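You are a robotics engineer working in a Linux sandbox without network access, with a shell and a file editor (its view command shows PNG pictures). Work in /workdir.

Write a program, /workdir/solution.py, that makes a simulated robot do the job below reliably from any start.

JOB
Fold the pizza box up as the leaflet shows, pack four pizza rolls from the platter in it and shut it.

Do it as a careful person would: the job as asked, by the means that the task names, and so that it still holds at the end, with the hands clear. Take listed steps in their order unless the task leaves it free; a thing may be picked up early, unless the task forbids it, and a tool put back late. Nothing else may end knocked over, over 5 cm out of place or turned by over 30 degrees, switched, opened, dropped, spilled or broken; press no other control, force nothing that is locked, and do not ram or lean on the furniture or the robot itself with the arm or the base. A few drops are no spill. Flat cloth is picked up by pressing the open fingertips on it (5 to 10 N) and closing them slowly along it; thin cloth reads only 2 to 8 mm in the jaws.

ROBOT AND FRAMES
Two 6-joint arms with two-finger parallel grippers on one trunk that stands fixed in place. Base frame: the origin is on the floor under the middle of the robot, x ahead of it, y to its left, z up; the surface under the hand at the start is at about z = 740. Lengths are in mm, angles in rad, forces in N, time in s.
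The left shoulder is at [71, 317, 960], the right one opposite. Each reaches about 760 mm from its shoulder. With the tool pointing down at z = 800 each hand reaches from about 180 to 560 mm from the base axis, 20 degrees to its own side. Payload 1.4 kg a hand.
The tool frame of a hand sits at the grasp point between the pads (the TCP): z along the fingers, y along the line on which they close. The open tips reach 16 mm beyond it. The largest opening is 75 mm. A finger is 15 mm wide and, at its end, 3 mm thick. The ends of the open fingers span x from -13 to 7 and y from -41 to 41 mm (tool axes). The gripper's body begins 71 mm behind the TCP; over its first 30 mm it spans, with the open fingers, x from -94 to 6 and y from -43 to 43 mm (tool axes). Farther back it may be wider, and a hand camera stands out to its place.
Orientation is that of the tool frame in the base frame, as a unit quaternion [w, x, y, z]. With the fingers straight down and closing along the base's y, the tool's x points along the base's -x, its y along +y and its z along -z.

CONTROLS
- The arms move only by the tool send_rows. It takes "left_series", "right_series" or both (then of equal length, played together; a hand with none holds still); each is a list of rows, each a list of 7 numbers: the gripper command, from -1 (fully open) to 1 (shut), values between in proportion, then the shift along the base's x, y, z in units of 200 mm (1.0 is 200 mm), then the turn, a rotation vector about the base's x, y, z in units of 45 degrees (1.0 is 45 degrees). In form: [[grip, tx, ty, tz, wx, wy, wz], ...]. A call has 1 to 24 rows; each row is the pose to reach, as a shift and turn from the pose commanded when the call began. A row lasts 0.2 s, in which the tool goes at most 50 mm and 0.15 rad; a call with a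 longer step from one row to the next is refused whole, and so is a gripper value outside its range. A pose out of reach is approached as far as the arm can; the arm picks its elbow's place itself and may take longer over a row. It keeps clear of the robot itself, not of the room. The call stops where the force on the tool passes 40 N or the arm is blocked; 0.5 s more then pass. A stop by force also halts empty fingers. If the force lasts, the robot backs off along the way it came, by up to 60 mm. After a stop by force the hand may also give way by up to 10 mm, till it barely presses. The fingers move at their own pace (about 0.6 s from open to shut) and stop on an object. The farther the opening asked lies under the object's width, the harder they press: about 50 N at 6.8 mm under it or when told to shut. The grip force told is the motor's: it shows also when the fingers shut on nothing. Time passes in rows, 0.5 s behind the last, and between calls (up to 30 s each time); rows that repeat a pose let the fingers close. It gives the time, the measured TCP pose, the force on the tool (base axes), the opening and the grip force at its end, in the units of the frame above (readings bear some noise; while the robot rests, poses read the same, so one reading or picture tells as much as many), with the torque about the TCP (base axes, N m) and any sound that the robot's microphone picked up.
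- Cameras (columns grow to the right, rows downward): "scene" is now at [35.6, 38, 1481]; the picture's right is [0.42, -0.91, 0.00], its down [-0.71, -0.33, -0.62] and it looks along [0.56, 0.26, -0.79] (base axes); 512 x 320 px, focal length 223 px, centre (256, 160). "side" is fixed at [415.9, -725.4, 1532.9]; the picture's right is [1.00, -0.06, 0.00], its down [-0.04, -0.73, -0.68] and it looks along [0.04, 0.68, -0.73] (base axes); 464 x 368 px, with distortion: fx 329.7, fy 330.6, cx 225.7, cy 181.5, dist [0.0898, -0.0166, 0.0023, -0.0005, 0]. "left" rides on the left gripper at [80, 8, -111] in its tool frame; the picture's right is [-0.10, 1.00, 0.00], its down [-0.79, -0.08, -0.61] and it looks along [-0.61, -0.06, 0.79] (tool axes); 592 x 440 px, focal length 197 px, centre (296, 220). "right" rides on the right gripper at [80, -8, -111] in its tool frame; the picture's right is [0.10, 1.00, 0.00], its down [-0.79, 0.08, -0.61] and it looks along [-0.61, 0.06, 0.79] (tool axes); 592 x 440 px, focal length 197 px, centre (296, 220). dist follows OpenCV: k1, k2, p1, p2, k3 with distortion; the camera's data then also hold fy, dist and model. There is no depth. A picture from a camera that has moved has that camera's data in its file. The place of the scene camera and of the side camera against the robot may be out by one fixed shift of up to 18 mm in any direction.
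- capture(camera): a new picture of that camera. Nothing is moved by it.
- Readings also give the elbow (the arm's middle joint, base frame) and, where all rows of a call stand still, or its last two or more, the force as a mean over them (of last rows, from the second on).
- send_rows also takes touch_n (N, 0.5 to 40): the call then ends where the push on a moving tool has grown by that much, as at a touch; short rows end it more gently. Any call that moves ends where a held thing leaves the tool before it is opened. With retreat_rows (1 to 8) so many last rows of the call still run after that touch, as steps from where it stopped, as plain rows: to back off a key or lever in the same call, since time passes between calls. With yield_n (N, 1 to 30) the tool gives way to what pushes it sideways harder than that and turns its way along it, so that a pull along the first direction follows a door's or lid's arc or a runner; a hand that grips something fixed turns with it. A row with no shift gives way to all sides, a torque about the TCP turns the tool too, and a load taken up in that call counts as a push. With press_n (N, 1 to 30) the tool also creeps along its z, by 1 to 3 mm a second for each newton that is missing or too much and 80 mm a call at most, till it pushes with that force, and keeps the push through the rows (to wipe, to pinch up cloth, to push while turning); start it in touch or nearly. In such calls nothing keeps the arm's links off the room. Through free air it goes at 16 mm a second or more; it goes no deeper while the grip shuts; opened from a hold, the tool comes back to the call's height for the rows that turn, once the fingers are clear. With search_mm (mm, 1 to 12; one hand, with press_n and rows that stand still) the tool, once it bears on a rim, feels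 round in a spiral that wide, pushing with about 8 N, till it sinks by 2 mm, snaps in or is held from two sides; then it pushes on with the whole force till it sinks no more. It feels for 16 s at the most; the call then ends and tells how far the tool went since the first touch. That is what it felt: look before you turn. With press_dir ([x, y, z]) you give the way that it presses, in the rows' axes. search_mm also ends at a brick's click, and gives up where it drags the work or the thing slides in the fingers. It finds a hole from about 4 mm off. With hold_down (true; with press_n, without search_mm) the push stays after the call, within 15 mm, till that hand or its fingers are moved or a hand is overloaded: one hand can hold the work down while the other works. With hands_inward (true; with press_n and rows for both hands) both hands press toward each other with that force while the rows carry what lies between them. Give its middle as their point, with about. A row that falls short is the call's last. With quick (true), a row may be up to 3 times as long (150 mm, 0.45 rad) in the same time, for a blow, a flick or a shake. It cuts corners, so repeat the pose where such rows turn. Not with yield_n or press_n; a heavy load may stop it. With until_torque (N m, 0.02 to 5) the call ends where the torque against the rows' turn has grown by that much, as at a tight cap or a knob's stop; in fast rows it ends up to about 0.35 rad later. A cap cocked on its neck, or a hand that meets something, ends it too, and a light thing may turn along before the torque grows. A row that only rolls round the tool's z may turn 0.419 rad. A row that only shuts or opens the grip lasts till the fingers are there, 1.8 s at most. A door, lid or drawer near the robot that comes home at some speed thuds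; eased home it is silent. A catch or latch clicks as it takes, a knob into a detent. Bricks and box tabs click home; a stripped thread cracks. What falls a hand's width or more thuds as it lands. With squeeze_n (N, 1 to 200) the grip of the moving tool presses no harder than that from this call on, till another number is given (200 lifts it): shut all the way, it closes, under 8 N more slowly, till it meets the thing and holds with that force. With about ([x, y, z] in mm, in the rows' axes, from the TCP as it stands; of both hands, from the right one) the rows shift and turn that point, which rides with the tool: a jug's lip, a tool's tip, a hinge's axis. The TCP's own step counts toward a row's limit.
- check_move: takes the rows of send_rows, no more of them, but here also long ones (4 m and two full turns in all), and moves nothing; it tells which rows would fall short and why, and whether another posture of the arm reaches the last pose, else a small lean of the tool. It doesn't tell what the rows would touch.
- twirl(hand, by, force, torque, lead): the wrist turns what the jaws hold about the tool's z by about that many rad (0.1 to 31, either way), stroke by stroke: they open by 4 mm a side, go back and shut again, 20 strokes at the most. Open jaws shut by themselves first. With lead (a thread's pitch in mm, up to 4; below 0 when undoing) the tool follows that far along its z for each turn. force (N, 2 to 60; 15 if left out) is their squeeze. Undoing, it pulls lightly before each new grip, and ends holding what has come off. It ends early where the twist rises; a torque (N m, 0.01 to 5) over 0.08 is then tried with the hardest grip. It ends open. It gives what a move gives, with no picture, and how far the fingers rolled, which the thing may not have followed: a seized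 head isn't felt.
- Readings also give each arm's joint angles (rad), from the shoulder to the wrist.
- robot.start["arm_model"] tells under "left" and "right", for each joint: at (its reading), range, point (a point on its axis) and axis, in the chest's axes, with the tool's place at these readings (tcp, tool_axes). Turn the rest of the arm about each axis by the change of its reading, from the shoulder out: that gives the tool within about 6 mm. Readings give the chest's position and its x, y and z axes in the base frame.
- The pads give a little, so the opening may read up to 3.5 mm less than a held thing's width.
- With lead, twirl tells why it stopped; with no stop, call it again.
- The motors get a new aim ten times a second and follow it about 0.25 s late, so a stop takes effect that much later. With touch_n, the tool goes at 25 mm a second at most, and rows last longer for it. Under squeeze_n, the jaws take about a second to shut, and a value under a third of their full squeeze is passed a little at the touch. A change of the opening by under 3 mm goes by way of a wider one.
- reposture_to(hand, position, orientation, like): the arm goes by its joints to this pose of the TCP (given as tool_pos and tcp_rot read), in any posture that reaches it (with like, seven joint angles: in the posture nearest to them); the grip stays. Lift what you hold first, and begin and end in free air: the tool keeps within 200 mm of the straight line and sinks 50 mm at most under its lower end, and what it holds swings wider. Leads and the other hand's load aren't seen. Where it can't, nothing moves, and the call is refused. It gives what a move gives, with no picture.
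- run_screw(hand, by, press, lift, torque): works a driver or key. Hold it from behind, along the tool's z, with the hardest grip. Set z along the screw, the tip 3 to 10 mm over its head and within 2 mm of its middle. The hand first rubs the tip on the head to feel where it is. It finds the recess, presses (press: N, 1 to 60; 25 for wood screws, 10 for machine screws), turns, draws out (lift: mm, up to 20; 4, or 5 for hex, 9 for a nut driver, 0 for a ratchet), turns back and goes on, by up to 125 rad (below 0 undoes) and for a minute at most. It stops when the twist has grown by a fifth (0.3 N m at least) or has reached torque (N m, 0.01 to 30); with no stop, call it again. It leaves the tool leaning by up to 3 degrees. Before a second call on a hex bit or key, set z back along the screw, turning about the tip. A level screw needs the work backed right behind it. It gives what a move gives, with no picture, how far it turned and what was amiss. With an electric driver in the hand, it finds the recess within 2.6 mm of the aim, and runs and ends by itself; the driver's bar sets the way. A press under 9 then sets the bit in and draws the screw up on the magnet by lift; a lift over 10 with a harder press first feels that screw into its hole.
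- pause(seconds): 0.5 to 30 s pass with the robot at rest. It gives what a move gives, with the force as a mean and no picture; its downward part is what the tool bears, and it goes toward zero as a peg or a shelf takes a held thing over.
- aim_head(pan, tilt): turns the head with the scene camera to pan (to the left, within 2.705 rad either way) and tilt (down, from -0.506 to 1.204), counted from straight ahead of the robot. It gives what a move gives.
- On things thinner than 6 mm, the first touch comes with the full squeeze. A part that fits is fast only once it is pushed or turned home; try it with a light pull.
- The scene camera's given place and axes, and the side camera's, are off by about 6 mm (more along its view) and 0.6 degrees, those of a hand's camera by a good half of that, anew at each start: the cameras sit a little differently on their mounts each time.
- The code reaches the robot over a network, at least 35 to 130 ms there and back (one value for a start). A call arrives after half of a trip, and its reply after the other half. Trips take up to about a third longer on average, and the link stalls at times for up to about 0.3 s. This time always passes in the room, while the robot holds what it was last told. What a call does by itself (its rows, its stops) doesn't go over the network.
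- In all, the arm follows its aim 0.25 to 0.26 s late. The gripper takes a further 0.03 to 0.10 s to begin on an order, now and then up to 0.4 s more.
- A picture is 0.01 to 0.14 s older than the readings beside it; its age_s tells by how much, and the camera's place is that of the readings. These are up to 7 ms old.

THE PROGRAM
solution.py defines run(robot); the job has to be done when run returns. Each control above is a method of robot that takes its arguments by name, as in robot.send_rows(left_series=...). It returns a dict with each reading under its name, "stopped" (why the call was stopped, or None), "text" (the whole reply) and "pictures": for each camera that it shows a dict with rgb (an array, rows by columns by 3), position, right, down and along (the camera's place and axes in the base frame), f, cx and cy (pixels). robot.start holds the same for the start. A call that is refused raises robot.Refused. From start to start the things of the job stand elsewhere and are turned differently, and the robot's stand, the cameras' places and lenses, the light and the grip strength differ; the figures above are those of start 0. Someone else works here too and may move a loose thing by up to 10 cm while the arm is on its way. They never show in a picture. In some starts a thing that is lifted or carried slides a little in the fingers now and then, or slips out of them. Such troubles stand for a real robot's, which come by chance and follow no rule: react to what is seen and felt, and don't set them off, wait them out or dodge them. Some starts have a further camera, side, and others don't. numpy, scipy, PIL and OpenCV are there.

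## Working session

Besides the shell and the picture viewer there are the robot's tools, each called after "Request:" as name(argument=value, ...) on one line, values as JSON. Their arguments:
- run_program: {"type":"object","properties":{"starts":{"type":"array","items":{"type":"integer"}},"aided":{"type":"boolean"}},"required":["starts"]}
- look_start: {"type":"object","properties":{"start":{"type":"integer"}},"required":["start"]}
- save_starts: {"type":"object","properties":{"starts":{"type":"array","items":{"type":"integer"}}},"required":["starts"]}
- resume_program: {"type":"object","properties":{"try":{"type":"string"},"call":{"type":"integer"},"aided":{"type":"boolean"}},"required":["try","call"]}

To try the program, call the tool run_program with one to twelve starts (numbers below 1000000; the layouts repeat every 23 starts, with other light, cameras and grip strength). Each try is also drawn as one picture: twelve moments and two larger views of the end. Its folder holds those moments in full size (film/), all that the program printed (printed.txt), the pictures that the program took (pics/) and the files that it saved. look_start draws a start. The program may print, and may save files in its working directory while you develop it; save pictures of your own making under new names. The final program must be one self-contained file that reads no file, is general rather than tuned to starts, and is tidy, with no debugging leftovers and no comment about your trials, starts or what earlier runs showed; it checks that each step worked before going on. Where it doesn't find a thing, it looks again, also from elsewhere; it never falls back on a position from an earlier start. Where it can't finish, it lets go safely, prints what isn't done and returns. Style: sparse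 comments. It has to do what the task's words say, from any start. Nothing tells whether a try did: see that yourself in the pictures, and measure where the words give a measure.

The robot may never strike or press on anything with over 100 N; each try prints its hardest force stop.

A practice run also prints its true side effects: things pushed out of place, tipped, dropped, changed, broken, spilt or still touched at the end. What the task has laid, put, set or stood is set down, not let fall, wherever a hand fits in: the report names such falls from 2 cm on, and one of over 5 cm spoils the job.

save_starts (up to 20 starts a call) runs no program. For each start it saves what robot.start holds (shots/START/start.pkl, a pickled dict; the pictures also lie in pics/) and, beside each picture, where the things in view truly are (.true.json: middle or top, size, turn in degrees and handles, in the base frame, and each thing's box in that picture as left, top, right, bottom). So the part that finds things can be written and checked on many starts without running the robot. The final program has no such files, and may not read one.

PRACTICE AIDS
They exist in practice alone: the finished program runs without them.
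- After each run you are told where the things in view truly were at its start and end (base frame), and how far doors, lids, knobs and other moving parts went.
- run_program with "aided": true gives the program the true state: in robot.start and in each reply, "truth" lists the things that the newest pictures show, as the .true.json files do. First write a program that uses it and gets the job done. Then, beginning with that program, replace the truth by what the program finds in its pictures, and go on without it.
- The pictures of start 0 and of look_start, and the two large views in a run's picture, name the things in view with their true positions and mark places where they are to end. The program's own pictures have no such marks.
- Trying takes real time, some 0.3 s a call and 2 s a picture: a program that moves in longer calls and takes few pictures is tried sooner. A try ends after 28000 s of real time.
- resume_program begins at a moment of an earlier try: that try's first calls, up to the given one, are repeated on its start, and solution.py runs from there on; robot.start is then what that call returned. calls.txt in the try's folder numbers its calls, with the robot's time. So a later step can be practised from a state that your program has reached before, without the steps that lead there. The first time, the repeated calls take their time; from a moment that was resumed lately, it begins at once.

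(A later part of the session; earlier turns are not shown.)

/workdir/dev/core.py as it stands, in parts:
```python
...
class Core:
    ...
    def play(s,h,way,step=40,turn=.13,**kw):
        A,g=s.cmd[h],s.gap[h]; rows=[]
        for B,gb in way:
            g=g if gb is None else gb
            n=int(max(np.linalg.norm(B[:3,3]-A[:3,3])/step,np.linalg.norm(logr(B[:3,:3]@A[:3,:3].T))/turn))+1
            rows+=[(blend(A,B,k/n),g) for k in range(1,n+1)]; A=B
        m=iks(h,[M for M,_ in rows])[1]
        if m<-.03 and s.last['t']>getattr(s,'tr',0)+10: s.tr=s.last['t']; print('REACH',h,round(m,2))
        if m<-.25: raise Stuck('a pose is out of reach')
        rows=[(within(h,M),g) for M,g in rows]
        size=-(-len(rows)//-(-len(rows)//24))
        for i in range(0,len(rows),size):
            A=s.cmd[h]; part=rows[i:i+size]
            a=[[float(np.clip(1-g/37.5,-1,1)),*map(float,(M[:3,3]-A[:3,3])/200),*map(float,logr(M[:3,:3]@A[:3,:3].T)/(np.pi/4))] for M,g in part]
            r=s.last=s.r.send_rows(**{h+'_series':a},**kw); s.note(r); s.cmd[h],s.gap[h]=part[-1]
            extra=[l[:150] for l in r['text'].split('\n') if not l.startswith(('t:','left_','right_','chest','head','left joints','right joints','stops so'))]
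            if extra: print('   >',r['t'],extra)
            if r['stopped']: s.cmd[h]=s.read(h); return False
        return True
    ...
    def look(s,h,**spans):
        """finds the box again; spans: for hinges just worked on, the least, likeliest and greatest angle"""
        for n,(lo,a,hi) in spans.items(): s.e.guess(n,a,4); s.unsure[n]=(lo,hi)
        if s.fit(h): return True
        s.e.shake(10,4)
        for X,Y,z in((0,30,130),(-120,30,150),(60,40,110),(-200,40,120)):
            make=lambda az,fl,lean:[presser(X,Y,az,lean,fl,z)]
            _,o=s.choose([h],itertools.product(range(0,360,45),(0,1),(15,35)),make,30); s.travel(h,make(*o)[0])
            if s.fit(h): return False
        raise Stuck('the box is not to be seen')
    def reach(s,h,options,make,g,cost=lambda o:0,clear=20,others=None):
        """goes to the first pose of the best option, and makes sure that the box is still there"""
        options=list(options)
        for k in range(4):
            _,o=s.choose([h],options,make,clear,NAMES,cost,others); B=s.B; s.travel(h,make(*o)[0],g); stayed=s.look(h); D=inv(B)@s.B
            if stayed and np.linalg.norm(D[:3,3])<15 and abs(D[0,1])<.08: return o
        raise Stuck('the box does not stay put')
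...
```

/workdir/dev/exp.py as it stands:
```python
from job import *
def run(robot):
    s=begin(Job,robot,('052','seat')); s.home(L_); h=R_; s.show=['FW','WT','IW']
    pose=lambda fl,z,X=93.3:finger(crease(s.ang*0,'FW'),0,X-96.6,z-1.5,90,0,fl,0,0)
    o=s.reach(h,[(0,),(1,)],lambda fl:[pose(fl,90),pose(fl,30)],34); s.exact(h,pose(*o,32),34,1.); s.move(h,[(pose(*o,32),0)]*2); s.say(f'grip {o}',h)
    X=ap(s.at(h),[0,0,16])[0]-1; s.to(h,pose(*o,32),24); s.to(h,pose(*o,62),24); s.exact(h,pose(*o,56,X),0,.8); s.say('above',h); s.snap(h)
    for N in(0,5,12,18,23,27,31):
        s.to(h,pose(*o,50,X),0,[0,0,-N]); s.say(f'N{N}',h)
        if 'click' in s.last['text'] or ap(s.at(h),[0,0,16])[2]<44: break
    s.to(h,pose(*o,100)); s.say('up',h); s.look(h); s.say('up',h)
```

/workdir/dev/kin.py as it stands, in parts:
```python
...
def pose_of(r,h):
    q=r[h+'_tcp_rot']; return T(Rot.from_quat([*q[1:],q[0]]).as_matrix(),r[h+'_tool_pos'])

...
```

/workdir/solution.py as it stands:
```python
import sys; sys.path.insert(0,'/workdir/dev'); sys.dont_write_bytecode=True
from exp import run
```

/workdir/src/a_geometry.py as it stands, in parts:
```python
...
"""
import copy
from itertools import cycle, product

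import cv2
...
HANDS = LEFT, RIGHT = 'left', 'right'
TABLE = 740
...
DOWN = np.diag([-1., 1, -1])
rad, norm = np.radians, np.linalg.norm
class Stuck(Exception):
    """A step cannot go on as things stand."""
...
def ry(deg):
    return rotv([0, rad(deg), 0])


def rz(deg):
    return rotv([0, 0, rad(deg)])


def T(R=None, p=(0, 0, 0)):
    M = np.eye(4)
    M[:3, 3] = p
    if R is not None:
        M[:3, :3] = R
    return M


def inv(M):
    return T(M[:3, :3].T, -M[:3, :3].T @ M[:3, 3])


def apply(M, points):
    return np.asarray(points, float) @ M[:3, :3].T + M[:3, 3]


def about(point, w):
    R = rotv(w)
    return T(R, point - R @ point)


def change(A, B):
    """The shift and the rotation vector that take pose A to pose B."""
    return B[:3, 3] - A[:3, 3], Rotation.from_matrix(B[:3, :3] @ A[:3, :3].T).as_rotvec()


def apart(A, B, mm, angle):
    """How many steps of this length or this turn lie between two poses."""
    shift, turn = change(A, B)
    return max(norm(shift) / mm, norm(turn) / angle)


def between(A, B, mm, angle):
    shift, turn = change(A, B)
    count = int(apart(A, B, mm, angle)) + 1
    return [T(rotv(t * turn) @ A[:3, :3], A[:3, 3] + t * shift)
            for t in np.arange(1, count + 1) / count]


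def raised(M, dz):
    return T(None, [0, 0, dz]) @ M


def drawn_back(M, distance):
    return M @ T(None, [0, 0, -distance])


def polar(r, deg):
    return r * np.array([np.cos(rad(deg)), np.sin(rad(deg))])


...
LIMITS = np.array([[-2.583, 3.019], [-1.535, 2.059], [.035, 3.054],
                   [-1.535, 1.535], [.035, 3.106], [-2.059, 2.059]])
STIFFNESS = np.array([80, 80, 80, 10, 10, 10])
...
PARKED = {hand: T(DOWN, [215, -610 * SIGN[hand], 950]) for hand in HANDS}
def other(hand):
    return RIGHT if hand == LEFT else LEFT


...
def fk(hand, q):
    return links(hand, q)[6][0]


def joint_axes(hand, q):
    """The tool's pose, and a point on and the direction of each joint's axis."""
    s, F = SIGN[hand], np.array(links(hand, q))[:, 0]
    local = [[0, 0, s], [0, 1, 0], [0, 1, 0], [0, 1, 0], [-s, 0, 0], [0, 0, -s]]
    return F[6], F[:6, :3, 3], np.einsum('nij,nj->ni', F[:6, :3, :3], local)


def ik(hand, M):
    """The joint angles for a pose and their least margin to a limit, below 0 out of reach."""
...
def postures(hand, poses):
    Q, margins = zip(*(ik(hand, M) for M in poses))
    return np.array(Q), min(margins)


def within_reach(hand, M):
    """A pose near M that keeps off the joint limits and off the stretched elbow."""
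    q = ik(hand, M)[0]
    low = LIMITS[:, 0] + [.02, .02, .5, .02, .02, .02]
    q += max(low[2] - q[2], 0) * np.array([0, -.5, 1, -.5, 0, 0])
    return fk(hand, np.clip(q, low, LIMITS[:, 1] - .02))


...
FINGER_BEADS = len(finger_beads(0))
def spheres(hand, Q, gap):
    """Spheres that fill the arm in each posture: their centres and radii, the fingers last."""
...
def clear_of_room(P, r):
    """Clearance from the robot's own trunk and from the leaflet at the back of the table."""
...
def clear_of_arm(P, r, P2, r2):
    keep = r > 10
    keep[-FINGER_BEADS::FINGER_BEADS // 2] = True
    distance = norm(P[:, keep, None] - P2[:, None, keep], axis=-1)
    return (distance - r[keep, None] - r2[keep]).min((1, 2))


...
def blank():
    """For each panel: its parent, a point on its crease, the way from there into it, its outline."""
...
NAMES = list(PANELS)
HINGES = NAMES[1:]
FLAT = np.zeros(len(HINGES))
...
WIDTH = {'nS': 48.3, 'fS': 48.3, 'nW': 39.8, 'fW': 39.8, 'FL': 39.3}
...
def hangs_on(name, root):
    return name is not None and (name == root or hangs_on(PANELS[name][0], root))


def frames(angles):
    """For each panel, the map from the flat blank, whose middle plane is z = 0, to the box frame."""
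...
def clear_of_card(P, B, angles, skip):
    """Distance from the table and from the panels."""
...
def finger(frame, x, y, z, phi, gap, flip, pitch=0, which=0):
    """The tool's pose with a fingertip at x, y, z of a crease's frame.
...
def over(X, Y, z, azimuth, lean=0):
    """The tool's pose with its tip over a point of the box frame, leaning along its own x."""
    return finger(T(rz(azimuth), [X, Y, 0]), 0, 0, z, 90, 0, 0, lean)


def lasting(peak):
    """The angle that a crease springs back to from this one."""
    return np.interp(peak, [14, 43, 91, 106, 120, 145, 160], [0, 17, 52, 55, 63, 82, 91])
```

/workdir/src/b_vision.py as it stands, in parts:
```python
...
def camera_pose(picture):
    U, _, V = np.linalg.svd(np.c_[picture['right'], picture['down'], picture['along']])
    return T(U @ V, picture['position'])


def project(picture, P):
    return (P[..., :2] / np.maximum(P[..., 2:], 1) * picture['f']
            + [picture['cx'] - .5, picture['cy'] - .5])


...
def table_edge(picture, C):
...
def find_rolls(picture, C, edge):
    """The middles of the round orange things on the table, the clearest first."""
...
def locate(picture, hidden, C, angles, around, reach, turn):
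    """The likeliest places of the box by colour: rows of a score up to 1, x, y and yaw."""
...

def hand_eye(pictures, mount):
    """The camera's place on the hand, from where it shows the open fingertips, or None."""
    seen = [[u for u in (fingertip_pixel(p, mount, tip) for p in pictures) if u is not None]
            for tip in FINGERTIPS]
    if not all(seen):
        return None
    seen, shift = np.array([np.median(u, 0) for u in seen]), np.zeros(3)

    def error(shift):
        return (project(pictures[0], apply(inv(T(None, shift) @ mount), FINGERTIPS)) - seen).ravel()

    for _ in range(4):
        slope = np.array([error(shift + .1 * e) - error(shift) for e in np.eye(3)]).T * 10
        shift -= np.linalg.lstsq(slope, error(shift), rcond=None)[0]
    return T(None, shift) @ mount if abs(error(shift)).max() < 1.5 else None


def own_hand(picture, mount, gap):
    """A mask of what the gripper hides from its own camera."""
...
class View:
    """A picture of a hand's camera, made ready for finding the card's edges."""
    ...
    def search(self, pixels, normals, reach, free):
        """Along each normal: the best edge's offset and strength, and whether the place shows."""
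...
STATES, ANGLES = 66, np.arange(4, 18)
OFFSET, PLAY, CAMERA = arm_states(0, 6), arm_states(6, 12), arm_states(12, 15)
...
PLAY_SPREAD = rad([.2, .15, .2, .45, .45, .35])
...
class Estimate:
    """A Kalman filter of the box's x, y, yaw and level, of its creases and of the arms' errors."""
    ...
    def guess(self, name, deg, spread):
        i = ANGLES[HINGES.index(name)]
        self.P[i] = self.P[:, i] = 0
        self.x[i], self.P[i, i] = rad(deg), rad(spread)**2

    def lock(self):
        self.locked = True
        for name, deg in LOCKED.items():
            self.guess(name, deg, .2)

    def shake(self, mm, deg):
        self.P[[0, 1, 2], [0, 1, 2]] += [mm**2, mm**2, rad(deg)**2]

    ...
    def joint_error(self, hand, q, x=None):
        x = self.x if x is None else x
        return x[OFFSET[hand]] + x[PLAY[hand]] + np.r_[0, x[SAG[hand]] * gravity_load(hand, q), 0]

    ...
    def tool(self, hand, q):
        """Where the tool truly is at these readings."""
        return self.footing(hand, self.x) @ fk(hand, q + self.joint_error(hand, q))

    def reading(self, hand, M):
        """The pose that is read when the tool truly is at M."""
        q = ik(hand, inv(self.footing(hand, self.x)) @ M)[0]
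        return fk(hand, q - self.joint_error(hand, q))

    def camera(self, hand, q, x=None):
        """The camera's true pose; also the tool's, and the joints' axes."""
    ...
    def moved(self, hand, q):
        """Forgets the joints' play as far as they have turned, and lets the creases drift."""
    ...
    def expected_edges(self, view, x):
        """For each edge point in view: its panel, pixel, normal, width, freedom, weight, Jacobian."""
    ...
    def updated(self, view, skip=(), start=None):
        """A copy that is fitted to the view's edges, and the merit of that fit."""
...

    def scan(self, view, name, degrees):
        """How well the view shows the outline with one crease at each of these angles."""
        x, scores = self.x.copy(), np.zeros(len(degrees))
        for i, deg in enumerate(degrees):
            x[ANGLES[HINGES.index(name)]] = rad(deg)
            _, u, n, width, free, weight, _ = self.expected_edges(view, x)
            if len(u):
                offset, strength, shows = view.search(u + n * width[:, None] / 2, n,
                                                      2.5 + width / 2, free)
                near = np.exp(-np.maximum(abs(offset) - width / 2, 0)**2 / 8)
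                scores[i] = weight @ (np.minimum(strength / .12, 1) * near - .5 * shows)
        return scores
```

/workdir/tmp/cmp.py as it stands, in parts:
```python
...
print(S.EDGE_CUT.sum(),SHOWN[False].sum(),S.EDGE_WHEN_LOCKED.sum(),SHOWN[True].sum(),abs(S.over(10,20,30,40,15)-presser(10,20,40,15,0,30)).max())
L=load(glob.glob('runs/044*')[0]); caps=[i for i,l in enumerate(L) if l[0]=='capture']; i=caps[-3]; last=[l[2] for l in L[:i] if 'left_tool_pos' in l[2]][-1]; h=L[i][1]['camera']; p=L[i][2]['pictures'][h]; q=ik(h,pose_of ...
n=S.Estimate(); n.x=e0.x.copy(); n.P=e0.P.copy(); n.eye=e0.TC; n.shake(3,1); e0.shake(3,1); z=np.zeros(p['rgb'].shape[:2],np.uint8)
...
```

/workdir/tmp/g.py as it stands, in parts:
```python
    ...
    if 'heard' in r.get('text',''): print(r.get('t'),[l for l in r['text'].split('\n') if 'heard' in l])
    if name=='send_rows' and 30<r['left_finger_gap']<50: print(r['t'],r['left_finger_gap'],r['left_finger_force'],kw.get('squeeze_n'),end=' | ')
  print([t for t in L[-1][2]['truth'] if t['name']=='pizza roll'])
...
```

```bash
cd /workdir/src; python3 - <<'E'
p='b_vision.py'; s=open(p).read()
a=s.index('    def scan(self, view, name, degrees):')
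s=s[:a]+'''    def score(self, view, **degrees):
        """How well the view shows the outline with these creases at these angles."""
        x = self.x.copy()
        for name, deg in degrees.items():
            x[ANGLES[HINGES.index(name)]] = rad(deg)
        _, u, n, width, free, weight, _ = self.expected_edges(view, x)
        if not len(u):
            return 0
        offset, strength, shows = view.search(u + n * width[:, None] / 2, n, 2.5 + width / 2, free)
        near = np.exp(-np.maximum(abs(offset) - width / 2, 0)**2 / 8)
        return weight @ (np.minimum(strength / .12, 1) * near - .5 * shows)


'''
open(p,'w').write(s)
p='a_geometry.py'; s=open(p).read(); s=s.replace('import copy\n','import copy\nimport re\n'); open(p,'w').write(s)
E
cat > c_arms.py <<'E'
# ---- Moving and looking

class Arms:
    """Moves the hands to true poses in the box frame, and keeps track of the box."""

    def __init__(self, robot):
        self.robot, self.last, self.est = robot, robot.start, Estimate()
        self.command = {hand: self.read(hand) for hand in HANDS}
        self.opening = {hand: 75. for hand in HANDS}
        self.bias = {hand: np.zeros(3) for hand in HANDS}
        self.unsure, self.rolls, self.clicked = {}, [], False
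        self.random = np.random.default_rng(0)

    @property
    def box(self):
        return self.est.box()

    @property
    def angles(self):
        return self.est.x[ANGLES]

    def crease(self, name):
        return crease(self.angles, name)

    def read(self, hand):
        w, *xyz = self.last[hand + '_tcp_rot']
        return T(Rotation.from_quat([*xyz, w]).as_matrix(), self.last[hand + '_tool_pos'])

    def q(self, hand):
        return ik(hand, self.read(hand))[0]

    def at(self, hand):
        return inv(self.box) @ self.est.tool(hand, self.q(hand))

    def tip(self, hand):
        return apply(self.at(hand), [0, 0, 16])

    def jaws(self, hand):
        return self.last[hand + '_finger_gap']

    def tip_jacobian(self, hand, q, y=0):
        A, points, axes = joint_axes(hand, q)
        return np.cross(axes, (apply(A, [1, y, 16]) - points) / 1000)

    def aim(self, hand, M, force=None, y=0):
        """The command for a pose, led beyond it so that the soft joints give this force at the tip."""
        A = self.est.reading(hand, T(None, self.bias[hand]) @ self.box @ M)
        if force is None:
            return A
        q = ik(hand, A)[0]
        lead = self.tip_jacobian(hand, q, y) @ self.box[:3, :3] @ force / STIFFNESS
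        X = fk(hand, q + lead)
        return fk(hand, q + lead / max(1, apart(A, X, 105, .36), abs(X[2, 3] - A[2, 3]) / 75))

    def play(self, hand, way, step=40, turn=.13, resumes=3, **options):
        """Sends the arm through pairs of a command and an opening; False if it was stopped."""
        A, gap, rows = self.command[hand], self.opening[hand], []
        reached = A
        for M, wanted in way:
            gap = gap if wanted is None else wanted
            for X in between(A, M, step, turn):
                if ik(hand, X)[1] < -.25:
                    raise Stuck('a pose is out of reach')
                rows += [(Y, gap) for Y in between(reached, within_reach(hand, X), 49.5, .1495)]
                reached = rows[-1][0]
            A = M
        while rows:
            size = int(np.ceil(len(rows) / np.ceil(len(rows) / 24)))
            series = [[float(v) for v in (np.clip(1 - gap / 37.5, -1, 1), *shift / 200, *w / rad(45))]
                      for M, gap in rows[:size] for shift, w in [change(self.command[hand], M)]]
            self.last = self.robot.send_rows(**{hand + '_series': series}, **options)
            text = self.last['text']
            self.clicked |= 'click' in text
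            cut = re.search(r'(?:stopped in|out of reach.*?) rows? (\d+)', text)
            done = min(int(cut[1]), size) if cut else size
            self.command[hand], self.opening[hand] = rows[done - 1]
            if self.last['stopped']:
                self.command[hand] = self.read(hand)
                if resumes and 'left the tool' in text:
                    return self.play(hand, rows[done - 1:], step, turn, resumes - 1, **options)
            if cut or self.last['stopped']:
                return False
            rows = rows[size:]
        return True

    def move(self, hand, way, **options):
        """The way holds a pose and an opening, and where it presses a force and the tip's y."""
        return self.play(hand, [(self.aim(hand, M, *push), gap) for M, gap, *push in way], **options)

    def to(self, hand, M, gap=None, force=None, **options):
        return self.move(hand, [(M, gap, force)], **options)

    def stay(self, hand, rows, gap=None, **options):
        return self.play(hand, [(self.command[hand], gap)] * rows, **options)

    def exact(self, hand, M, gap=None, tolerance=1.5):
        """Goes to a pose and makes up for what friction and sag leave short."""
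        for k in range(4):
            self.to(hand, M, gap)
            error = self.box[:3, :3] @ (M - self.at(hand))[:3, 3]
            if norm(error) < tolerance or k == 3:
                return
            self.bias[hand] = np.clip(self.bias[hand] + np.clip(.8 * error, -8, 8), -15, 15)

    def follow(self, hand, M, gap=None, most=18, tolerance=2, tries=2):
        """Goes to a pose against a light resistance; gives how far the tip stays short."""
        q = ik(hand, self.aim(hand, M))[0]
        for _ in range(tries):
            lag = ik(hand, self.command[hand])[0] - self.q(hand)
            J = self.tip_jacobian(hand, self.q(hand)) / np.sqrt(STIFFNESS)[:, None]
            push = norm(np.linalg.lstsq(J, lag * np.sqrt(STIFFNESS), rcond=None)[0])
            going = self.play(hand, [(fk(hand, q + lag * min(1, most / (push + .01))), gap)], 12)
            short = norm(apply(M, [0, 0, 16]) - self.tip(hand))
            if short < tolerance or not going:
                break
        return short

    def clearance(self, hand, Q, gap, skip=(), fingers=True, others=None):
        """For each posture, the least clearance from room, card, rolls and the other arm."""
        P, r = spheres(hand, Q + self.est.joint_error(hand, Q[-1]), gap)
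        near = clear_of_card(P, self.box, self.angles, skip)
        for xy in self.rolls:
            near = np.minimum(near, np.hypot(np.maximum(norm(P[..., :2] - xy, axis=-1) - 26, 0),
                                             np.maximum(P[..., 2] - TABLE - 24, 0)))
        mate = other(hand)
        arms = [clear_of_arm(P, r, *spheres(mate, q, self.jaws(mate))) - 10
                for q in ([self.q(mate)] if others is None else others)]
        things = (near - r)[:, :None if fingers else -FINGER_BEADS].min(1)
        return np.min([clear_of_room(P, r), things, *arms], 0)

    def route(self, hand, goal, gap):
        """Postures that lead to a command through free air, and the clearance they have to spare."""
        poses = self.read(hand), goal
        ends = postures(hand, poses)[0]
        slack = self.clearance(hand, ends, gap) - 3

        def judge(via):
            stops = [ends[0], *via, ends[1]]
            Q = np.vstack([np.linspace(a, b, int(abs(b - a).max() / .07) + 2)[1:]
                           for a, b in zip(stops, stops[1:])])
            need = np.min([d + 60 * abs(Q - q).max(1) for d, q in zip(slack, ends)], 0)
            return Q, (self.clearance(hand, Q, gap) - np.minimum(need, 22)).min()

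        best = judge([])
        for k in range(150):
            if best[1] >= 0:
                break
            lift, via = (30, 60, 100, 150)[k % 4], []
            for M, q in zip(poses, ends):
                higher, margin = ik(hand, raised(M, lift))
                via.append(higher if margin > 0 else q - [0, lift / 400, 0, 0, 0, 0])
            if k > 3:
                detour = np.mean(via, 0) + self.random.normal(0, .35, 6) * [1, 1, 1, 1.5, 1.5, 1]
                via = [via[0], detour, via[1]][k % 3 == 0:3 - (k % 5 == 0)]
            via = np.clip(via, LIMITS[:, 0] + .05, LIMITS[:, 1] - .05)
            best = max(best, judge(via), key=lambda t: t[1])
        return best

    def resync(self, hand):
        astray = apart(self.command[hand], self.read(hand), 11, .05) > 1
        if astray:
            self.command[hand] = self.read(hand)
        return astray

    def travel(self, hand, M, gap=None, least=-15):
        self.bias[hand] = np.zeros(3)
        gap, goal = self.opening[hand] if gap is None else gap, self.aim(hand, M)
        Q, spare = self.route(hand, goal, gap)
        if spare < least:
            raise Stuck('there is no clear way')
        self.resync(hand)
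        arrived = self.play(hand, [(fk(hand, q), gap) for q in Q[(len(Q) - 1) % 2::2]], 48, .145)
        if not arrived or self.resync(hand) and not self.play(hand, [(goal, gap)]):
            raise Stuck('the arm was stopped on its way')

    def park(self, hand):
        if apart(self.read(hand), PARKED[hand], 60, .3) < 1:
            return
        q = self.q(hand)
        if q[2] < .9:
            self.play(hand, [(fk(hand, q + [0, -.35, .45, -.1, 0, 0]), None)])
        self.travel(hand, inv(self.box) @ PARKED[hand], least=-np.inf)

    def rate(self, hand, poses, gap=20, skip=NAMES, fingers=False, others=None):
        """Up to 1 for poses that are well within reach and clear; minus infinity if they won't do."""
        Q, margin = postures(hand, [self.aim(hand, M) for M in poses])
        clear = self.clearance(hand, Q, gap, skip, fingers, others).min() if margin > .02 else -99
        if clear < -3:
            return -np.inf
        return min(margin / .25, clear / 15, 1) - (clear < 0) - .02 * abs(Q[0] - self.q(hand)).max()

    def choose(self, hand, options, poses, cost=lambda *option: 0, **room):
        score, best = max(((self.rate(hand, poses(*option), **room) - cost(*option), option)
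                           for option in options), default=(-np.inf, None))
        if score == -np.inf:
            raise Stuck('the place is out of reach')
        return best

    def approach(self, hand, opening, options, poses, *cost, **room):
        """Goes to the first pose of the best option, and makes sure that the box is still there."""
        options = list(options)
        for _ in range(4):
            best, before = self.choose(hand, options, poses, *cost, **room), self.box
            self.travel(hand, poses(*best)[0], opening)
            if self.look(hand) and apart(before, self.box, 15, .08) < 1:
                return best
            if apart(before, self.box, 45, .2) > 1:
                break
        raise Stuck('the box is no longer where it was')

    def capture(self, camera):
        return self.robot.capture(camera=camera)['pictures'][camera]

    def arm_mask(self, picture, hands):
        mask = np.zeros(picture['rgb'].shape[:2], np.uint8)
        for hand in hands:
            P, radii = spheres(hand, self.q(hand), self.jaws(hand))
            P = apply(inv(camera_pose(picture)), P[0])
            for u, p, r in zip(project(picture, P), P, radii):
                if p[2] > r + 20:
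                    size = (r + 12) * picture['f'] * norm(p) / p[2]**2
                    cv2.circle(mask, (int(u[0]), int(u[1])), int(size), 1, -1)
        return mask

    def view(self, hand, q=None, picture=None):
        picture = picture or self.capture(hand)
        hidden = self.arm_mask(picture, [other(hand)])
        hidden |= own_hand(picture, self.est.eye[hand], self.jaws(hand))
        return View(hand, self.q(hand) if q is None else q, picture, hidden)

    def priors(self, view):
        """Ever wider beliefs of where the box is, each with the trust that it deserves."""
        for wide in (0, 1, 2.5):
            prior, i = copy.deepcopy(self.est), PLAY[view.hand]
            prior.P[i, i] += (wide * PLAY_SPREAD)**2
            prior.shake(5 * wide, 2 * wide)
            yield prior, 1 - .04 * wide
        C = self.est.camera(view.hand, view.q)[0]
        for _, *place in locate(view.picture, view.hidden, C, self.angles, self.est.x[:3], 126, 40):
            prior = copy.deepcopy(self.est)
            prior.place(place, 8, 3)
            yield prior, .8

    def fit(self, view):
        """Updates the estimate from a view, if the view bears it out."""
        self.est.moved(view.hand, view.q)
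        fits = []
        for k, (prior, trust) in enumerate(self.priors(view)):
            new, merit = prior.updated(view, self.unsure)
            fits.append((merit * trust, prior, new))
            _, prior, new = max(fits, key=lambda t: t[0])
            if new.count > 40 and new.share > (.84 if k < 2 else .66 if new.locked else .72):
                break
        again = False
        for name, fitting, showing in zip(HINGES, new.fitting[1:], new.showing[1:]):
            amiss = new.share > .55 and showing >= 12 and fitting < .3 * showing
            if new.loose(name) and (amiss or name in self.unsure):
                low, high = self.unsure.get(name, (-9, 111))
                tried = np.r_[new.angle(name), np.arange(low, high + 1, 3.)]
                scores = [new.score(view, **{name: a}) - abs(a - tried[0]) / 20 for a in tried]
                if name in self.unsure or max(scores) > scores[0] + 8:
                    again = True
                    for estimate in (prior, new):
                        estimate.guess(name, tried[np.argmax(scores)], 3)
        if again:
            new = prior.updated(view, start=new.x)[0]
        good = new.count > 40 and new.share > (.56 if new.count > 110 else .66)
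        if good:
            self.est, self.unsure = new, {}
        return good

    def viewpoint(self, hand, X, Y, z, leans, azimuths=range(0, 360, 30), gap=None):
        def poses(azimuth, lean):
            return [over(X, Y, z, azimuth, lean)]

        best = self.choose(hand, product(azimuths, leans), poses, gap=75, skip=(), fingers=True)
        self.travel(hand, poses(*best)[0], gap)

    def expect(self, **spans):
        """For creases just worked on: the least, the likeliest and the greatest angle."""
        for name, (low, likely, high) in spans.items():
            self.est.guess(name, likely, 4)
            self.unsure[name] = low, high

    def look(self, hand):
        """Finds the box again; False if the hand had to go elsewhere for it."""
        if self.fit(self.view(hand)):
            return True
        self.est.shake(10, 4)
        self.look_around(hand)
        return False

    def look_around(self, hand):
        for X, Y, z in ((0, 30, 130), (-100, 60, 170), (70, 40, 110), (130, 0, 100)):
            try:
                self.viewpoint(hand, X, Y, z, (-35, -15, 15, 35))
            except Stuck:
                continue
            if self.fit(self.view(hand)):
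                return
        raise Stuck('the box is not to be seen')

    def survey(self, hand, spots):
        """Learns the errors of an arm and of its camera from views of the blank."""
        shots = []
        for k, (X, Y, z, lean) in enumerate(spots):
            try:
                self.viewpoint(hand, X, Y, z, (-lean, lean), range(20 * k, 360, 60), 75)
            except Stuck:
                continue
            shots.append((self.q(hand), self.capture(hand)))
            mount = inv(self.read(hand)) @ camera_pose(shots[-1][1])
        if not shots:
            raise Stuck('the blank is out of reach')
        eye = hand_eye([picture for _, picture in shots], mount)
        self.est.eye[hand] = mount if eye is None else eye
        if not [shot for shot in shots if self.fit(self.view(hand, *shot))]:
            del self.est.eye[hand]
            raise Stuck('the blank is not to be seen')


E
cat > d_job.py <<'E'
# ---- The job

ALONG = {'nS': (0, -45, 45), 'fS': (0, -45, 45), 'nW': (-10, 20, -40), 'fW': (-10, 20, -40),
         'FL': (0, -35, 35)}
FLIPS = (0, 1)
SPOTS = np.array([(-34, -34), (-34, 34), (34, -34), (34, 34)])
HEAD_TILT = 1.


def grasp(xy, z, yaw, tilt):
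    R = rz(yaw) @ ry(-tilt) @ DOWN
    return T(R, [*xy, z] - R @ [0, 0, 12])


def rocked(deg):
    """The motion that tips the box back over its rear crease."""
    return about([-96.6, 0, 0], [0, -rad(deg), 0])


class Job(Arms):

    def __init__(self, robot):
        super().__init__(robot)
        self.peak = dict.fromkeys(HINGES, 0)
        self.head_error, self.edge, self.jammed = np.zeros(2), None, False

    # Finding things

    def overview(self, pan=0):
        for hand in HANDS:
            self.park(hand)
        self.robot.aim_head(pan=pan, tilt=HEAD_TILT)
        picture = self.capture('scene')
        return picture, T(None, [*self.head_error, 0]) @ camera_pose(picture)

    def spot_box(self, picture, C):
        score, *place = locate(picture, self.arm_mask(picture, HANDS), C, self.angles,
                               (440, -190, np.pi / 2), 266, 90)[0]
        return np.array(place) if score > .3 else None

    def find(self):
        for pan in (0, -.4, .4):
            place = self.spot_box(*self.overview(pan))
            if place is not None:
                break
        else:
            raise Stuck('the box is not to be seen')
        self.est.place(place, 20, 2.5)
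        if RIGHT in self.est.eye:
            self.look_around(RIGHT)
        else:
            self.survey(RIGHT, [(-20, 0, 50, 0), (-130, 20, 90, 20), (-230, 30, 90, 20),
                                (-30, 30, 70, 20)])
        if self.edge is None:
            picture, C = self.overview()
            place = self.spot_box(picture, C)
            if place is not None and norm(self.est.x[:2] - place[:2]) < 55:
                self.head_error = self.est.x[:2] - place[:2]
            C = T(None, [*self.head_error, 0]) @ camera_pose(picture)
            self.edge = table_edge(picture, C)
            self.rolls = find_rolls(picture, C, self.edge)

    def on_table(self, point):
        return apply(self.box, point)[0] > self.edge + 6

    # Moving the box

    def wall(self, name, X, flip, pitch=0, lean=0, depth=22):
        """The pose that grips a side wall."""
        angle = self.est.angle(name)
        return finger(self.crease(name), X if name == 'nS' else -X, *polar(48.3 - depth, angle),
                      angle + lean, 0, flip, pitch)

    def grip(self, hand, M, gap=30):
        self.exact(hand, M, gap)
        self.to(hand, M, 0, squeeze_n=200)
        self.stay(hand, 1)
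        return self.jaws(hand) > .8

    def let_go(self, hand, M, gap=30, lift=50):
        self.to(hand, M, gap)
        self.to(hand, raised(M, lift))

    def way_to(self, goal):
        return between(np.eye(4), inv(self.box) @ goal, 15, .06)

    def shift(self, goal):
        """Slides the box toward a pose by one of its side walls."""
        self.park(LEFT)
        way = self.way_to(goal)
        walls = [name for name in ('nS', 'fS') if self.peak[name] > 100]
        options = product((1, .5), walls, (-40, 30), FLIPS, (0, -20, 20), (0, 10, 25))

        def poses(part, *option):
            M, last = self.wall(*option, depth=24), int(part * (len(way) - 1))
            return [raised(M, 45), M, way[last // 2] @ M, way[last] @ M]

        def cost(part, name, X, flip, pitch, lean):
            return 2 - 2 * part + .3 * (name == 'fS') + X / 400 + abs(pitch) / 100 + lean / 50

        part, *option = self.approach(RIGHT, 30, options, poses, cost, gap=30)
        M, way = self.wall(*option, depth=24), self.way_to(goal)
        held, motion = self.grip(RIGHT, M), np.eye(4)
        if held:
            start = self.at(RIGHT)
            self.move(RIGHT, [(X @ M, 0) for X in way[:int(part * (len(way) - 1)) + 1]])
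            motion = self.at(RIGHT) @ inv(start)
        self.let_go(RIGHT, motion @ M)
        B = self.box @ motion
        self.est.x[:3] = *B[:2, 3], np.arctan2(B[1, 0], B[0, 0])
        self.est.shake(6, 4)
        self.look(RIGHT)

    def drag(self, goal):
        """Draws the flat blank toward a pose under the open fingertips."""
        def poses(X, Y, azimuth):
            M = over(X, Y, 3, azimuth)
            return [raised(M, 40), M, T(None, shift) @ M]

        shift = (inv(self.box) @ goal)[:3, 3]
        shift *= min(1, 90 / (norm(shift) + 1))
        places = product((0, -60, 60, -200), (0, 45), range(0, 360, 45))
        options = [o for o in places if self.on_table([o[0], o[1] + 40, 0])]
        _, M, end = poses(*self.approach(RIGHT, 75, options, poses, gap=75))
        self.exact(RIGHT, raised(M, 8), 75, 2)
        self.move(RIGHT, [(M, 75, [0, 0, -n]) for n in (0, 5, 10)]
                  + [(X, 75, [0, 0, -10]) for X in between(M, end, 12, 1)])
        self.to(RIGHT, raised(self.at(RIGHT), 45))
        self.est.x[:2] += (self.box[:3, :3] @ shift)[:2] * .7
        self.est.shake(20, 5)
        self.look(RIGHT)

    def stand(self, x, inset, y=-195, front=200):
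        """A pose for the box: so far in from the table's edge, its front clear of the platter."""
        x = max(x, self.edge + inset)
        y = min([y] + [ry - 76 - front for rx, ry in self.rolls if abs(rx - x) < 165 and ry > 0])
        return T(rz(90), [x, y, self.box[2, 3]])

    def settle(self, *place, **more):
        for _ in range(5):
            goal = self.stand(*place, **more)
            if apart(self.box, goal, 12, rad(4)) < 1:
                return
            self.shift(goal)
        raise Stuck('the box does not stay where it is put')

    # Creasing the sides, the wings and the flap

    def pinch_pose(self, name, x, flip, inside, phi, gap):
        """The inner fingertip stands on the card inside the crease."""
        return finger(self.crease(name), x, -inside, 1.5, phi, gap, flip, 0, -1)

    def pinch_plan(self, name):
        inside = min(68 - WIDTH[name], 22)
        options = [(x, flip) for x, flip in product(ALONG[name], FLIPS)
                   if self.on_table(apply(self.crease(name), [x, WIDTH[name], 0]))]

        def poses(*option):
            M = self.pinch_pose(name, *option, inside, 86, 73)
            return [raised(M, 45), M, self.pinch_pose(name, *option, inside, 118, 50)]

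        return options, poses, lambda x, flip: abs(x) / 200

    def pinch(self, name, phi):
        """Lifts a flat panel: one finger pins the card, the other takes its edge and rolls it up."""
        option = self.approach(RIGHT, 73, *self.pinch_plan(name), gap=70)
        start, inside = self.est.angle(name), min(68 - WIDTH[name], 22)
        span = WIDTH[name] * np.cos(rad(start)) + inside
        wide, side = min(span + 6, 75), -(-1)**option[1]
        force = self.crease(name)[:3, :3] @ [0, -3, -21]

        def pose(phi, gap):
            return self.pinch_pose(name, *option, inside, phi, gap)

        self.exact(RIGHT, raised(pose(phi, wide), 10), wide, 1)
        press = [(pose(phi, wide), wide, k * force, side * wide / 2) for k in (0, .15, .4, .7, 1)]
        shut = [(pose(phi, span), span - 25, force, side * span / 2)] * 3
        roll = [(pose(a, span - (a - 87)**2 / 200), span - 25, force, side * span / 2)
                for a in np.linspace(phi, 118, 6)[1:]]
        if (self.move(RIGHT, [(raised(pose(phi, wide), 4), wide)] + press)
                and self.move(RIGHT, shut, squeeze_n=13)
                and self.move(RIGHT, roll, step=49, turn=.149)):
            self.stay(RIGHT, 2)
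        self.to(RIGHT, self.at(RIGHT), wide)
        self.to(RIGHT, raised(pose(90, wide), 45), squeeze_n=200)
        self.est.shake(3, 1)
        self.expect(**{name: (start - 3, start + 10, start + 27)})
        self.look(RIGHT)

    def crimp_pose(self, name, x, flip, angle, phi, depth, gap):
        """The outer finger lies under the panel's edge, with so much of it beyond the edge."""
        tip = polar(WIDTH[name], angle) - polar(depth, phi) + polar(1.5, phi - 90)
        return finger(self.crease(name), x, *tip, phi, gap, flip, 0, 1)

    def crimp_depth(self, name, start, phi):
        return min((WIDTH[name] * np.sin(rad(start)) - .5) / np.sin(rad(phi)), .45 * WIDTH[name])

    def crimp_plan(self, name, turns):
        def poses(x, flip, phi, turn):
            start = max(self.est.angle(name), 15)
            phi = max(phi, start)
            out = [self.crimp_pose(name, x, flip, a, max(a, phi),
                                   self.crimp_depth(name, start, phi), 20) for a in (start, 90, turn)]
            return [drawn_back(out[0], 45)] + out

        def cost(x, flip, phi, turn):
            return abs(x) / 200 + max(phi, self.est.angle(name)) / 150 - turn / 60

        return product(ALONG[name], FLIPS, (55, 65, 75, 84), turns), poses, cost

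    def crimp(self, name, turns):
        """Grips a lifted panel and bends it far over; False if the fingers missed it."""
        x, flip, phi, turn = self.approach(RIGHT, 30, *self.crimp_plan(name, turns))
        start = max(self.est.angle(name), 12)
        phi = max(phi, start)
        depth = self.crimp_depth(name, start, phi)
        gap = min(depth * np.tan(rad(phi - start)) + 3, .8 * WIDTH[name])

        def pose(angle, gap=3):
            return self.crimp_pose(name, x, flip, angle, max(angle, phi), depth, gap)

        wide = T(None, self.crease(name)[:3, :3] @ [0, *polar(3, phi - 90)]) @ pose(start, gap + 7)
        self.exact(RIGHT, drawn_back(wide, depth + 8), gap + 7)
        self.exact(RIGHT, wide, gap + 7, 1)
        self.move(RIGHT, [(pose(start, gap), 0)] * 2, squeeze_n=200)
        held = self.jaws(RIGHT) > .8
        if held:
            held = self.move(RIGHT, [(pose(a), 0) for a in np.linspace(start, turn, 12)[1:]])
            self.stay(RIGHT, 4)
            held = held and .8 < self.jaws(RIGHT) < 5
            rest = max(.57 * turn, phi - 10)
            self.move(RIGHT, [(pose(a), 0) for a in np.linspace(turn, rest, 6)[1:]])
            self.let_go(RIGHT, pose(rest), 25, 45)
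        else:
            self.to(RIGHT, drawn_back(pose(start, gap), 45), 30)
        self.est.shake(8, 3)
        rest = lasting(turn)
        self.expect(**{name: (rest - 21, rest, rest + 3) if held else (0, start, 81)})
        self.peak[name] = turn if held else 0
        self.look(RIGHT)
        return held

    def squeeze(self, name, peak=160, top=122):
        """Pins the card inside a standing panel and shuts the jaws to lay the panel nearly flat."""
        def poses(*option):
            M = self.pinch_pose(name, *option, inside, 95, 75)
            return [raised(M, 60), M, self.pinch_pose(name, *option, inside, top, 50)]

        edge = WIDTH[name] * np.cos(rad(self.est.angle(name))) + 1.5
        inside = min(68 - edge, 40)
        option = self.approach(RIGHT, 75, product(ALONG[name], FLIPS), poses,
                               lambda x, flip: abs(x) / 200, gap=70)
        touch = inside + edge - 5
        end = ((1.5 + inside * np.sin(rad(peak)) + 1.5 * np.cos(rad(peak)))
               / np.sin(rad(peak - top + 90)))
        force = self.crease(name)[:3, :3] @ [0, -2, -14]

        def row(phi, gap, share=1):
            return (self.pinch_pose(name, *option, inside, phi, gap), gap, share * force,
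                    -(-1)**option[1] * gap / 2)

        self.exact(RIGHT, raised(row(95, 75)[0], 10), 75, 2)
        roll = zip(np.linspace(95, top, 6), np.linspace(70, touch, 6))
        shut = np.linspace(touch - 4, end - 1.5, max(int((touch - end - 3) / 4), 2))
        done = (self.move(RIGHT, [row(95, 75, k) for k in (0, .3, .65, 1)], squeeze_n=200)
                and self.move(RIGHT, [row(*r) for r in roll])
                and self.move(RIGHT, [row(top, gap) for gap in shut]) and self.stay(RIGHT, 2))
        pinned = apply(inv(self.crease(name)) @ self.at(RIGHT), [0, 0, 16])[2] < 14
        if done and pinned and self.jaws(RIGHT) < end + 1:
            self.peak[name] = peak
        self.move(RIGHT, [row(top, gap, done) for gap in np.linspace(end + 5, touch, 5)]
                  + [row(100, 70)[:2]])
        self.to(RIGHT, raised(row(95, 70)[0], 60))
        self.est.shake(4, 2)
        self.expect(**{name: (15, 84, 96)})
        self.look(RIGHT)

    def creased(self, name, peak):
        return self.peak[name] >= peak and self.est.angle(name) > lasting(peak) - 18

    def fold(self, name, peak):
        """Bends a panel over to this angle at least, so that it stays up."""
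        turns = (peak,) if name == 'FL' else (120, 127, 134, 141, 147)
        leans = cycle((86, 85.2, 86.8, 86, 84.5, 87.5))
        for _ in range(12):
            if self.creased(name, peak):
                return
            if self.est.angle(name) < 15:
                self.pinch(name, next(leans))
            elif self.est.angle(name) > 52 and peak > 120:
                self.squeeze(name)
            elif not self.crimp(name, turns) and self.est.angle(name) < 30:
                self.pinch(name, next(leans))
        raise Stuck('a panel does not stay folded')

    def foldable(self, name):
        try:
            self.choose(RIGHT, *self.pinch_plan(name), gap=70)
            self.choose(RIGHT, *self.crimp_plan(name, (120,)))
        except Stuck:
            return False
        return True

    def sides(self):
        for _ in range(5):
            if self.creased('nS', 110) or self.creased('fS', 110):
                break
            name = next(filter(self.foldable, ('nS', 'fS')), None)
            if name:
                self.fold(name, 110)
            else:
                self.drag(self.stand(400, 165))
        for name in ('nS', 'fS'):
            if not self.creased(name, 140):
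                self.settle(385, 162 if name == 'nS' and self.est.angle(name) < 30 else 55)
                self.fold(name, 140)

    def lid_edges(self):
        """The flap gets a light crease only: its spring is what holds the shut lid."""
        for name, peak, inset in (('fW', 155, 55), ('nW', 155, 148), ('FL', 105, 70)):
            if not self.creased(name, peak):
                self.settle(420, inset, front=100)
                self.fold(name, peak)

    # The ears

    def ear(self, name):
        side, end = 1 if name[0] == 'n' else -1, 1 if name[1] == 'F' else -1

        def pose(flip, angle, wall=90):
            y, z = polar(31.4, wall)
            R = rz(90 - 90 * end - side * end * angle)
            hinge = [end * 93.3, side * (91.6 + y), z + 1.5]
            return T(R @ rz(180 * flip) @ DOWN, hinge + R @ [45 if flip else 37, 0, 16])

        def poses(flip, lead, top):
            start = self.est.angle(name) + lead
            return [raised(pose(flip, start), 40)] + [pose(flip, a) for a in np.linspace(start, top, 9)]

        def swing(a, b):
            return self.move(RIGHT, [(pose(flip, angle), 0) for angle in
                                     np.linspace(a, b, int(abs(b - a) / 8) + 2)[1:]], turn=.149)

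        options = product(FLIPS, (0, 8, 16, 24, 32), (162, 155, 148, 140, 125))
        flip, lead, top = self.approach(RIGHT, 30, options, poses,
                                        lambda flip, lead, top: lead / 100 - top / 50)
        start = self.est.angle(name)
        rest = start + lead
        if self.grip(RIGHT, pose(flip, rest, self.est.angle(name[0] + 'S')), 26 + lead):
            if swing(rest, top) and self.stay(RIGHT, 3) and self.jaws(RIGHT) > .8:
                self.peak[name] = max(self.peak[name], top)
            rest = .52 * top
            swing(top, rest)
        self.let_go(RIGHT, pose(flip, rest, 86), 26, 40)
        self.est.shake(4, 2)
        self.expect(**{name: (min(start, rest) - 9, rest, rest + 9)})
        self.look(RIGHT)

    def turn_in(self, name, least):
        for _ in range(4):
            if self.peak[name] >= 140 and self.est.angle(name) > least:
                return
            self.ear(name)
        raise Stuck('an ear does not stay in')

    def ears(self):
        def pose(z, flip, phi, pitch):
            return finger(self.crease('FW'), 0, 86, z, phi, 0, flip, pitch)

        self.settle(385, 55)
        self.park(RIGHT)
        if LEFT not in self.est.eye:
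            self.survey(LEFT, [(100, 10, 60, 15), (110, 30, 90, 25), (150, 0, 60, 35)])
        hold = self.approach(LEFT, 0, product(FLIPS, (45, 52), (0, -15, 15)),
                             lambda *option: [pose(40, *option), pose(1.5, *option)],
                             lambda flip, phi, pitch: phi / 200 + abs(pitch) / 150)
        self.exact(LEFT, pose(10, *hold), 0, 2)
        self.move(LEFT, [(pose(3, *hold), 0, [0, 0, -n]) for n in (0, 3, 6, 8)])
        for name in ('nFE', 'fFE', 'fBE', 'nBE'):
            self.turn_in(name, 72)
        self.to(LEFT, pose(60, *hold))
        self.park(RIGHT)

    # The front wall

    def roll_front(self):
        """The right hand holds the box; the left lifts the front wall and rolls it over the ears."""
        def pose(flip, pitch, inner, outer=None):
            span = np.subtract(inner if outer is None else outer, inner)
            phi = 90 + np.degrees(np.arctan2(span[1], span[0])) if span.any() else 45
            return finger(self.crease('FW'), 0, *inner, phi, norm(span), flip, pitch, -1), norm(span)

        def behind(wall, top, inner):
            return (polar(48.1, wall) + polar(6.6, wall + top) + polar(28, wall + top + inner)
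                    + polar(1.5, wall + top + inner - 90))

        def poses(*option):
            out = [pose(*option, *tips)[0] for tips in path[::2] + path[8:]]
            return out + [raised(out[-1], 60)]

        def holds(*option):
            M = self.wall('nS', *option, lean=2)
            return [raised(M, 45), M]

        path = ([((87, 10),)] + [(behind(a, 8, 6) + polar(3, a - 90),) for a in range(10, 86, 15)]
                + [(behind(90, 20, 10) + [2, 1],), (behind(89, 35, 12), (8, 32)),
                   (behind(85, 55, 15), (8, 28)), (behind(86, 70, 25), (4, 25)),
                   (behind(87, 75, 45), (3.5, 21)), ((-24, 24), (4, 15)), ((-16, 15), (4, 15))])
        option = self.choose(LEFT, product(FLIPS, (0, -10, 10, -20, 20)), poses,
                             lambda flip, pitch: abs(pitch) / 50, gap=30)
        Q = postures(LEFT, [self.aim(LEFT, M) for M in poses(*option)])[0]
        self.travel(LEFT, pose(*option, (125, 45))[0], 0)
        options = [(X, *o) for X, flip in ((-66, 0), (-50, 1)) for o in product([flip], (0, -15, 15, -30, 30))]
        hold = holds(*self.approach(RIGHT, 30, options, holds, lambda X, flip, pitch: abs(pitch) / 200,
                                    gap=30, others=Q))[1]
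        if not self.grip(RIGHT, hold):
            raise Stuck('the fingers missed the side wall')
        self.est.guess('nS', self.est.angle('nS'), 3)
        self.est.shake(2, 1)
        self.fit(self.view(LEFT))
        held, bent = self.command[RIGHT], self.est.angle('FW') > 25
        if not bent:
            self.play(RIGHT, [(self.box @ rocked(8) @ inv(self.box) @ held, 0)], 8)
        self.exact(LEFT, pose(*option, (118, 13))[0], 0, 2)
        self.to(LEFT, *pose(*option, *path[0]), step=15)
        self.play(RIGHT, [(raised(held, -5), 0)], 8)
        self.expect(FW=(0, 55, 90), WT=(0, 45, 90), IW=(0, 30, 105))
        for tips in path[1:8]:
            self.follow(LEFT, *pose(*option, *tips), tolerance=4)
        for tips in path[8:]:
            self.follow(LEFT, *pose(*option, *tips), most=14, tolerance=3, tries=3)
        self.follow(LEFT, pose(*option, (-8, 14), (1.5, 14))[0], 20, tries=3)
        doubled = self.seat()
        self.play(RIGHT, [(held, 30)])
        self.play(RIGHT, [(raised(held, 50), 30)])
        if not doubled:
            raise Stuck('the inner wall did not come down')
        self.est.lock()
        self.unsure = {}
        self.est.shake(5, 2)

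    def seat(self):
        """Grips the doubled wall and tilts the grip, which slides the tabs down to their slots."""
        self.stay(LEFT, 2, 12)
        self.stay(LEFT, 2, 0, squeeze_n=30)
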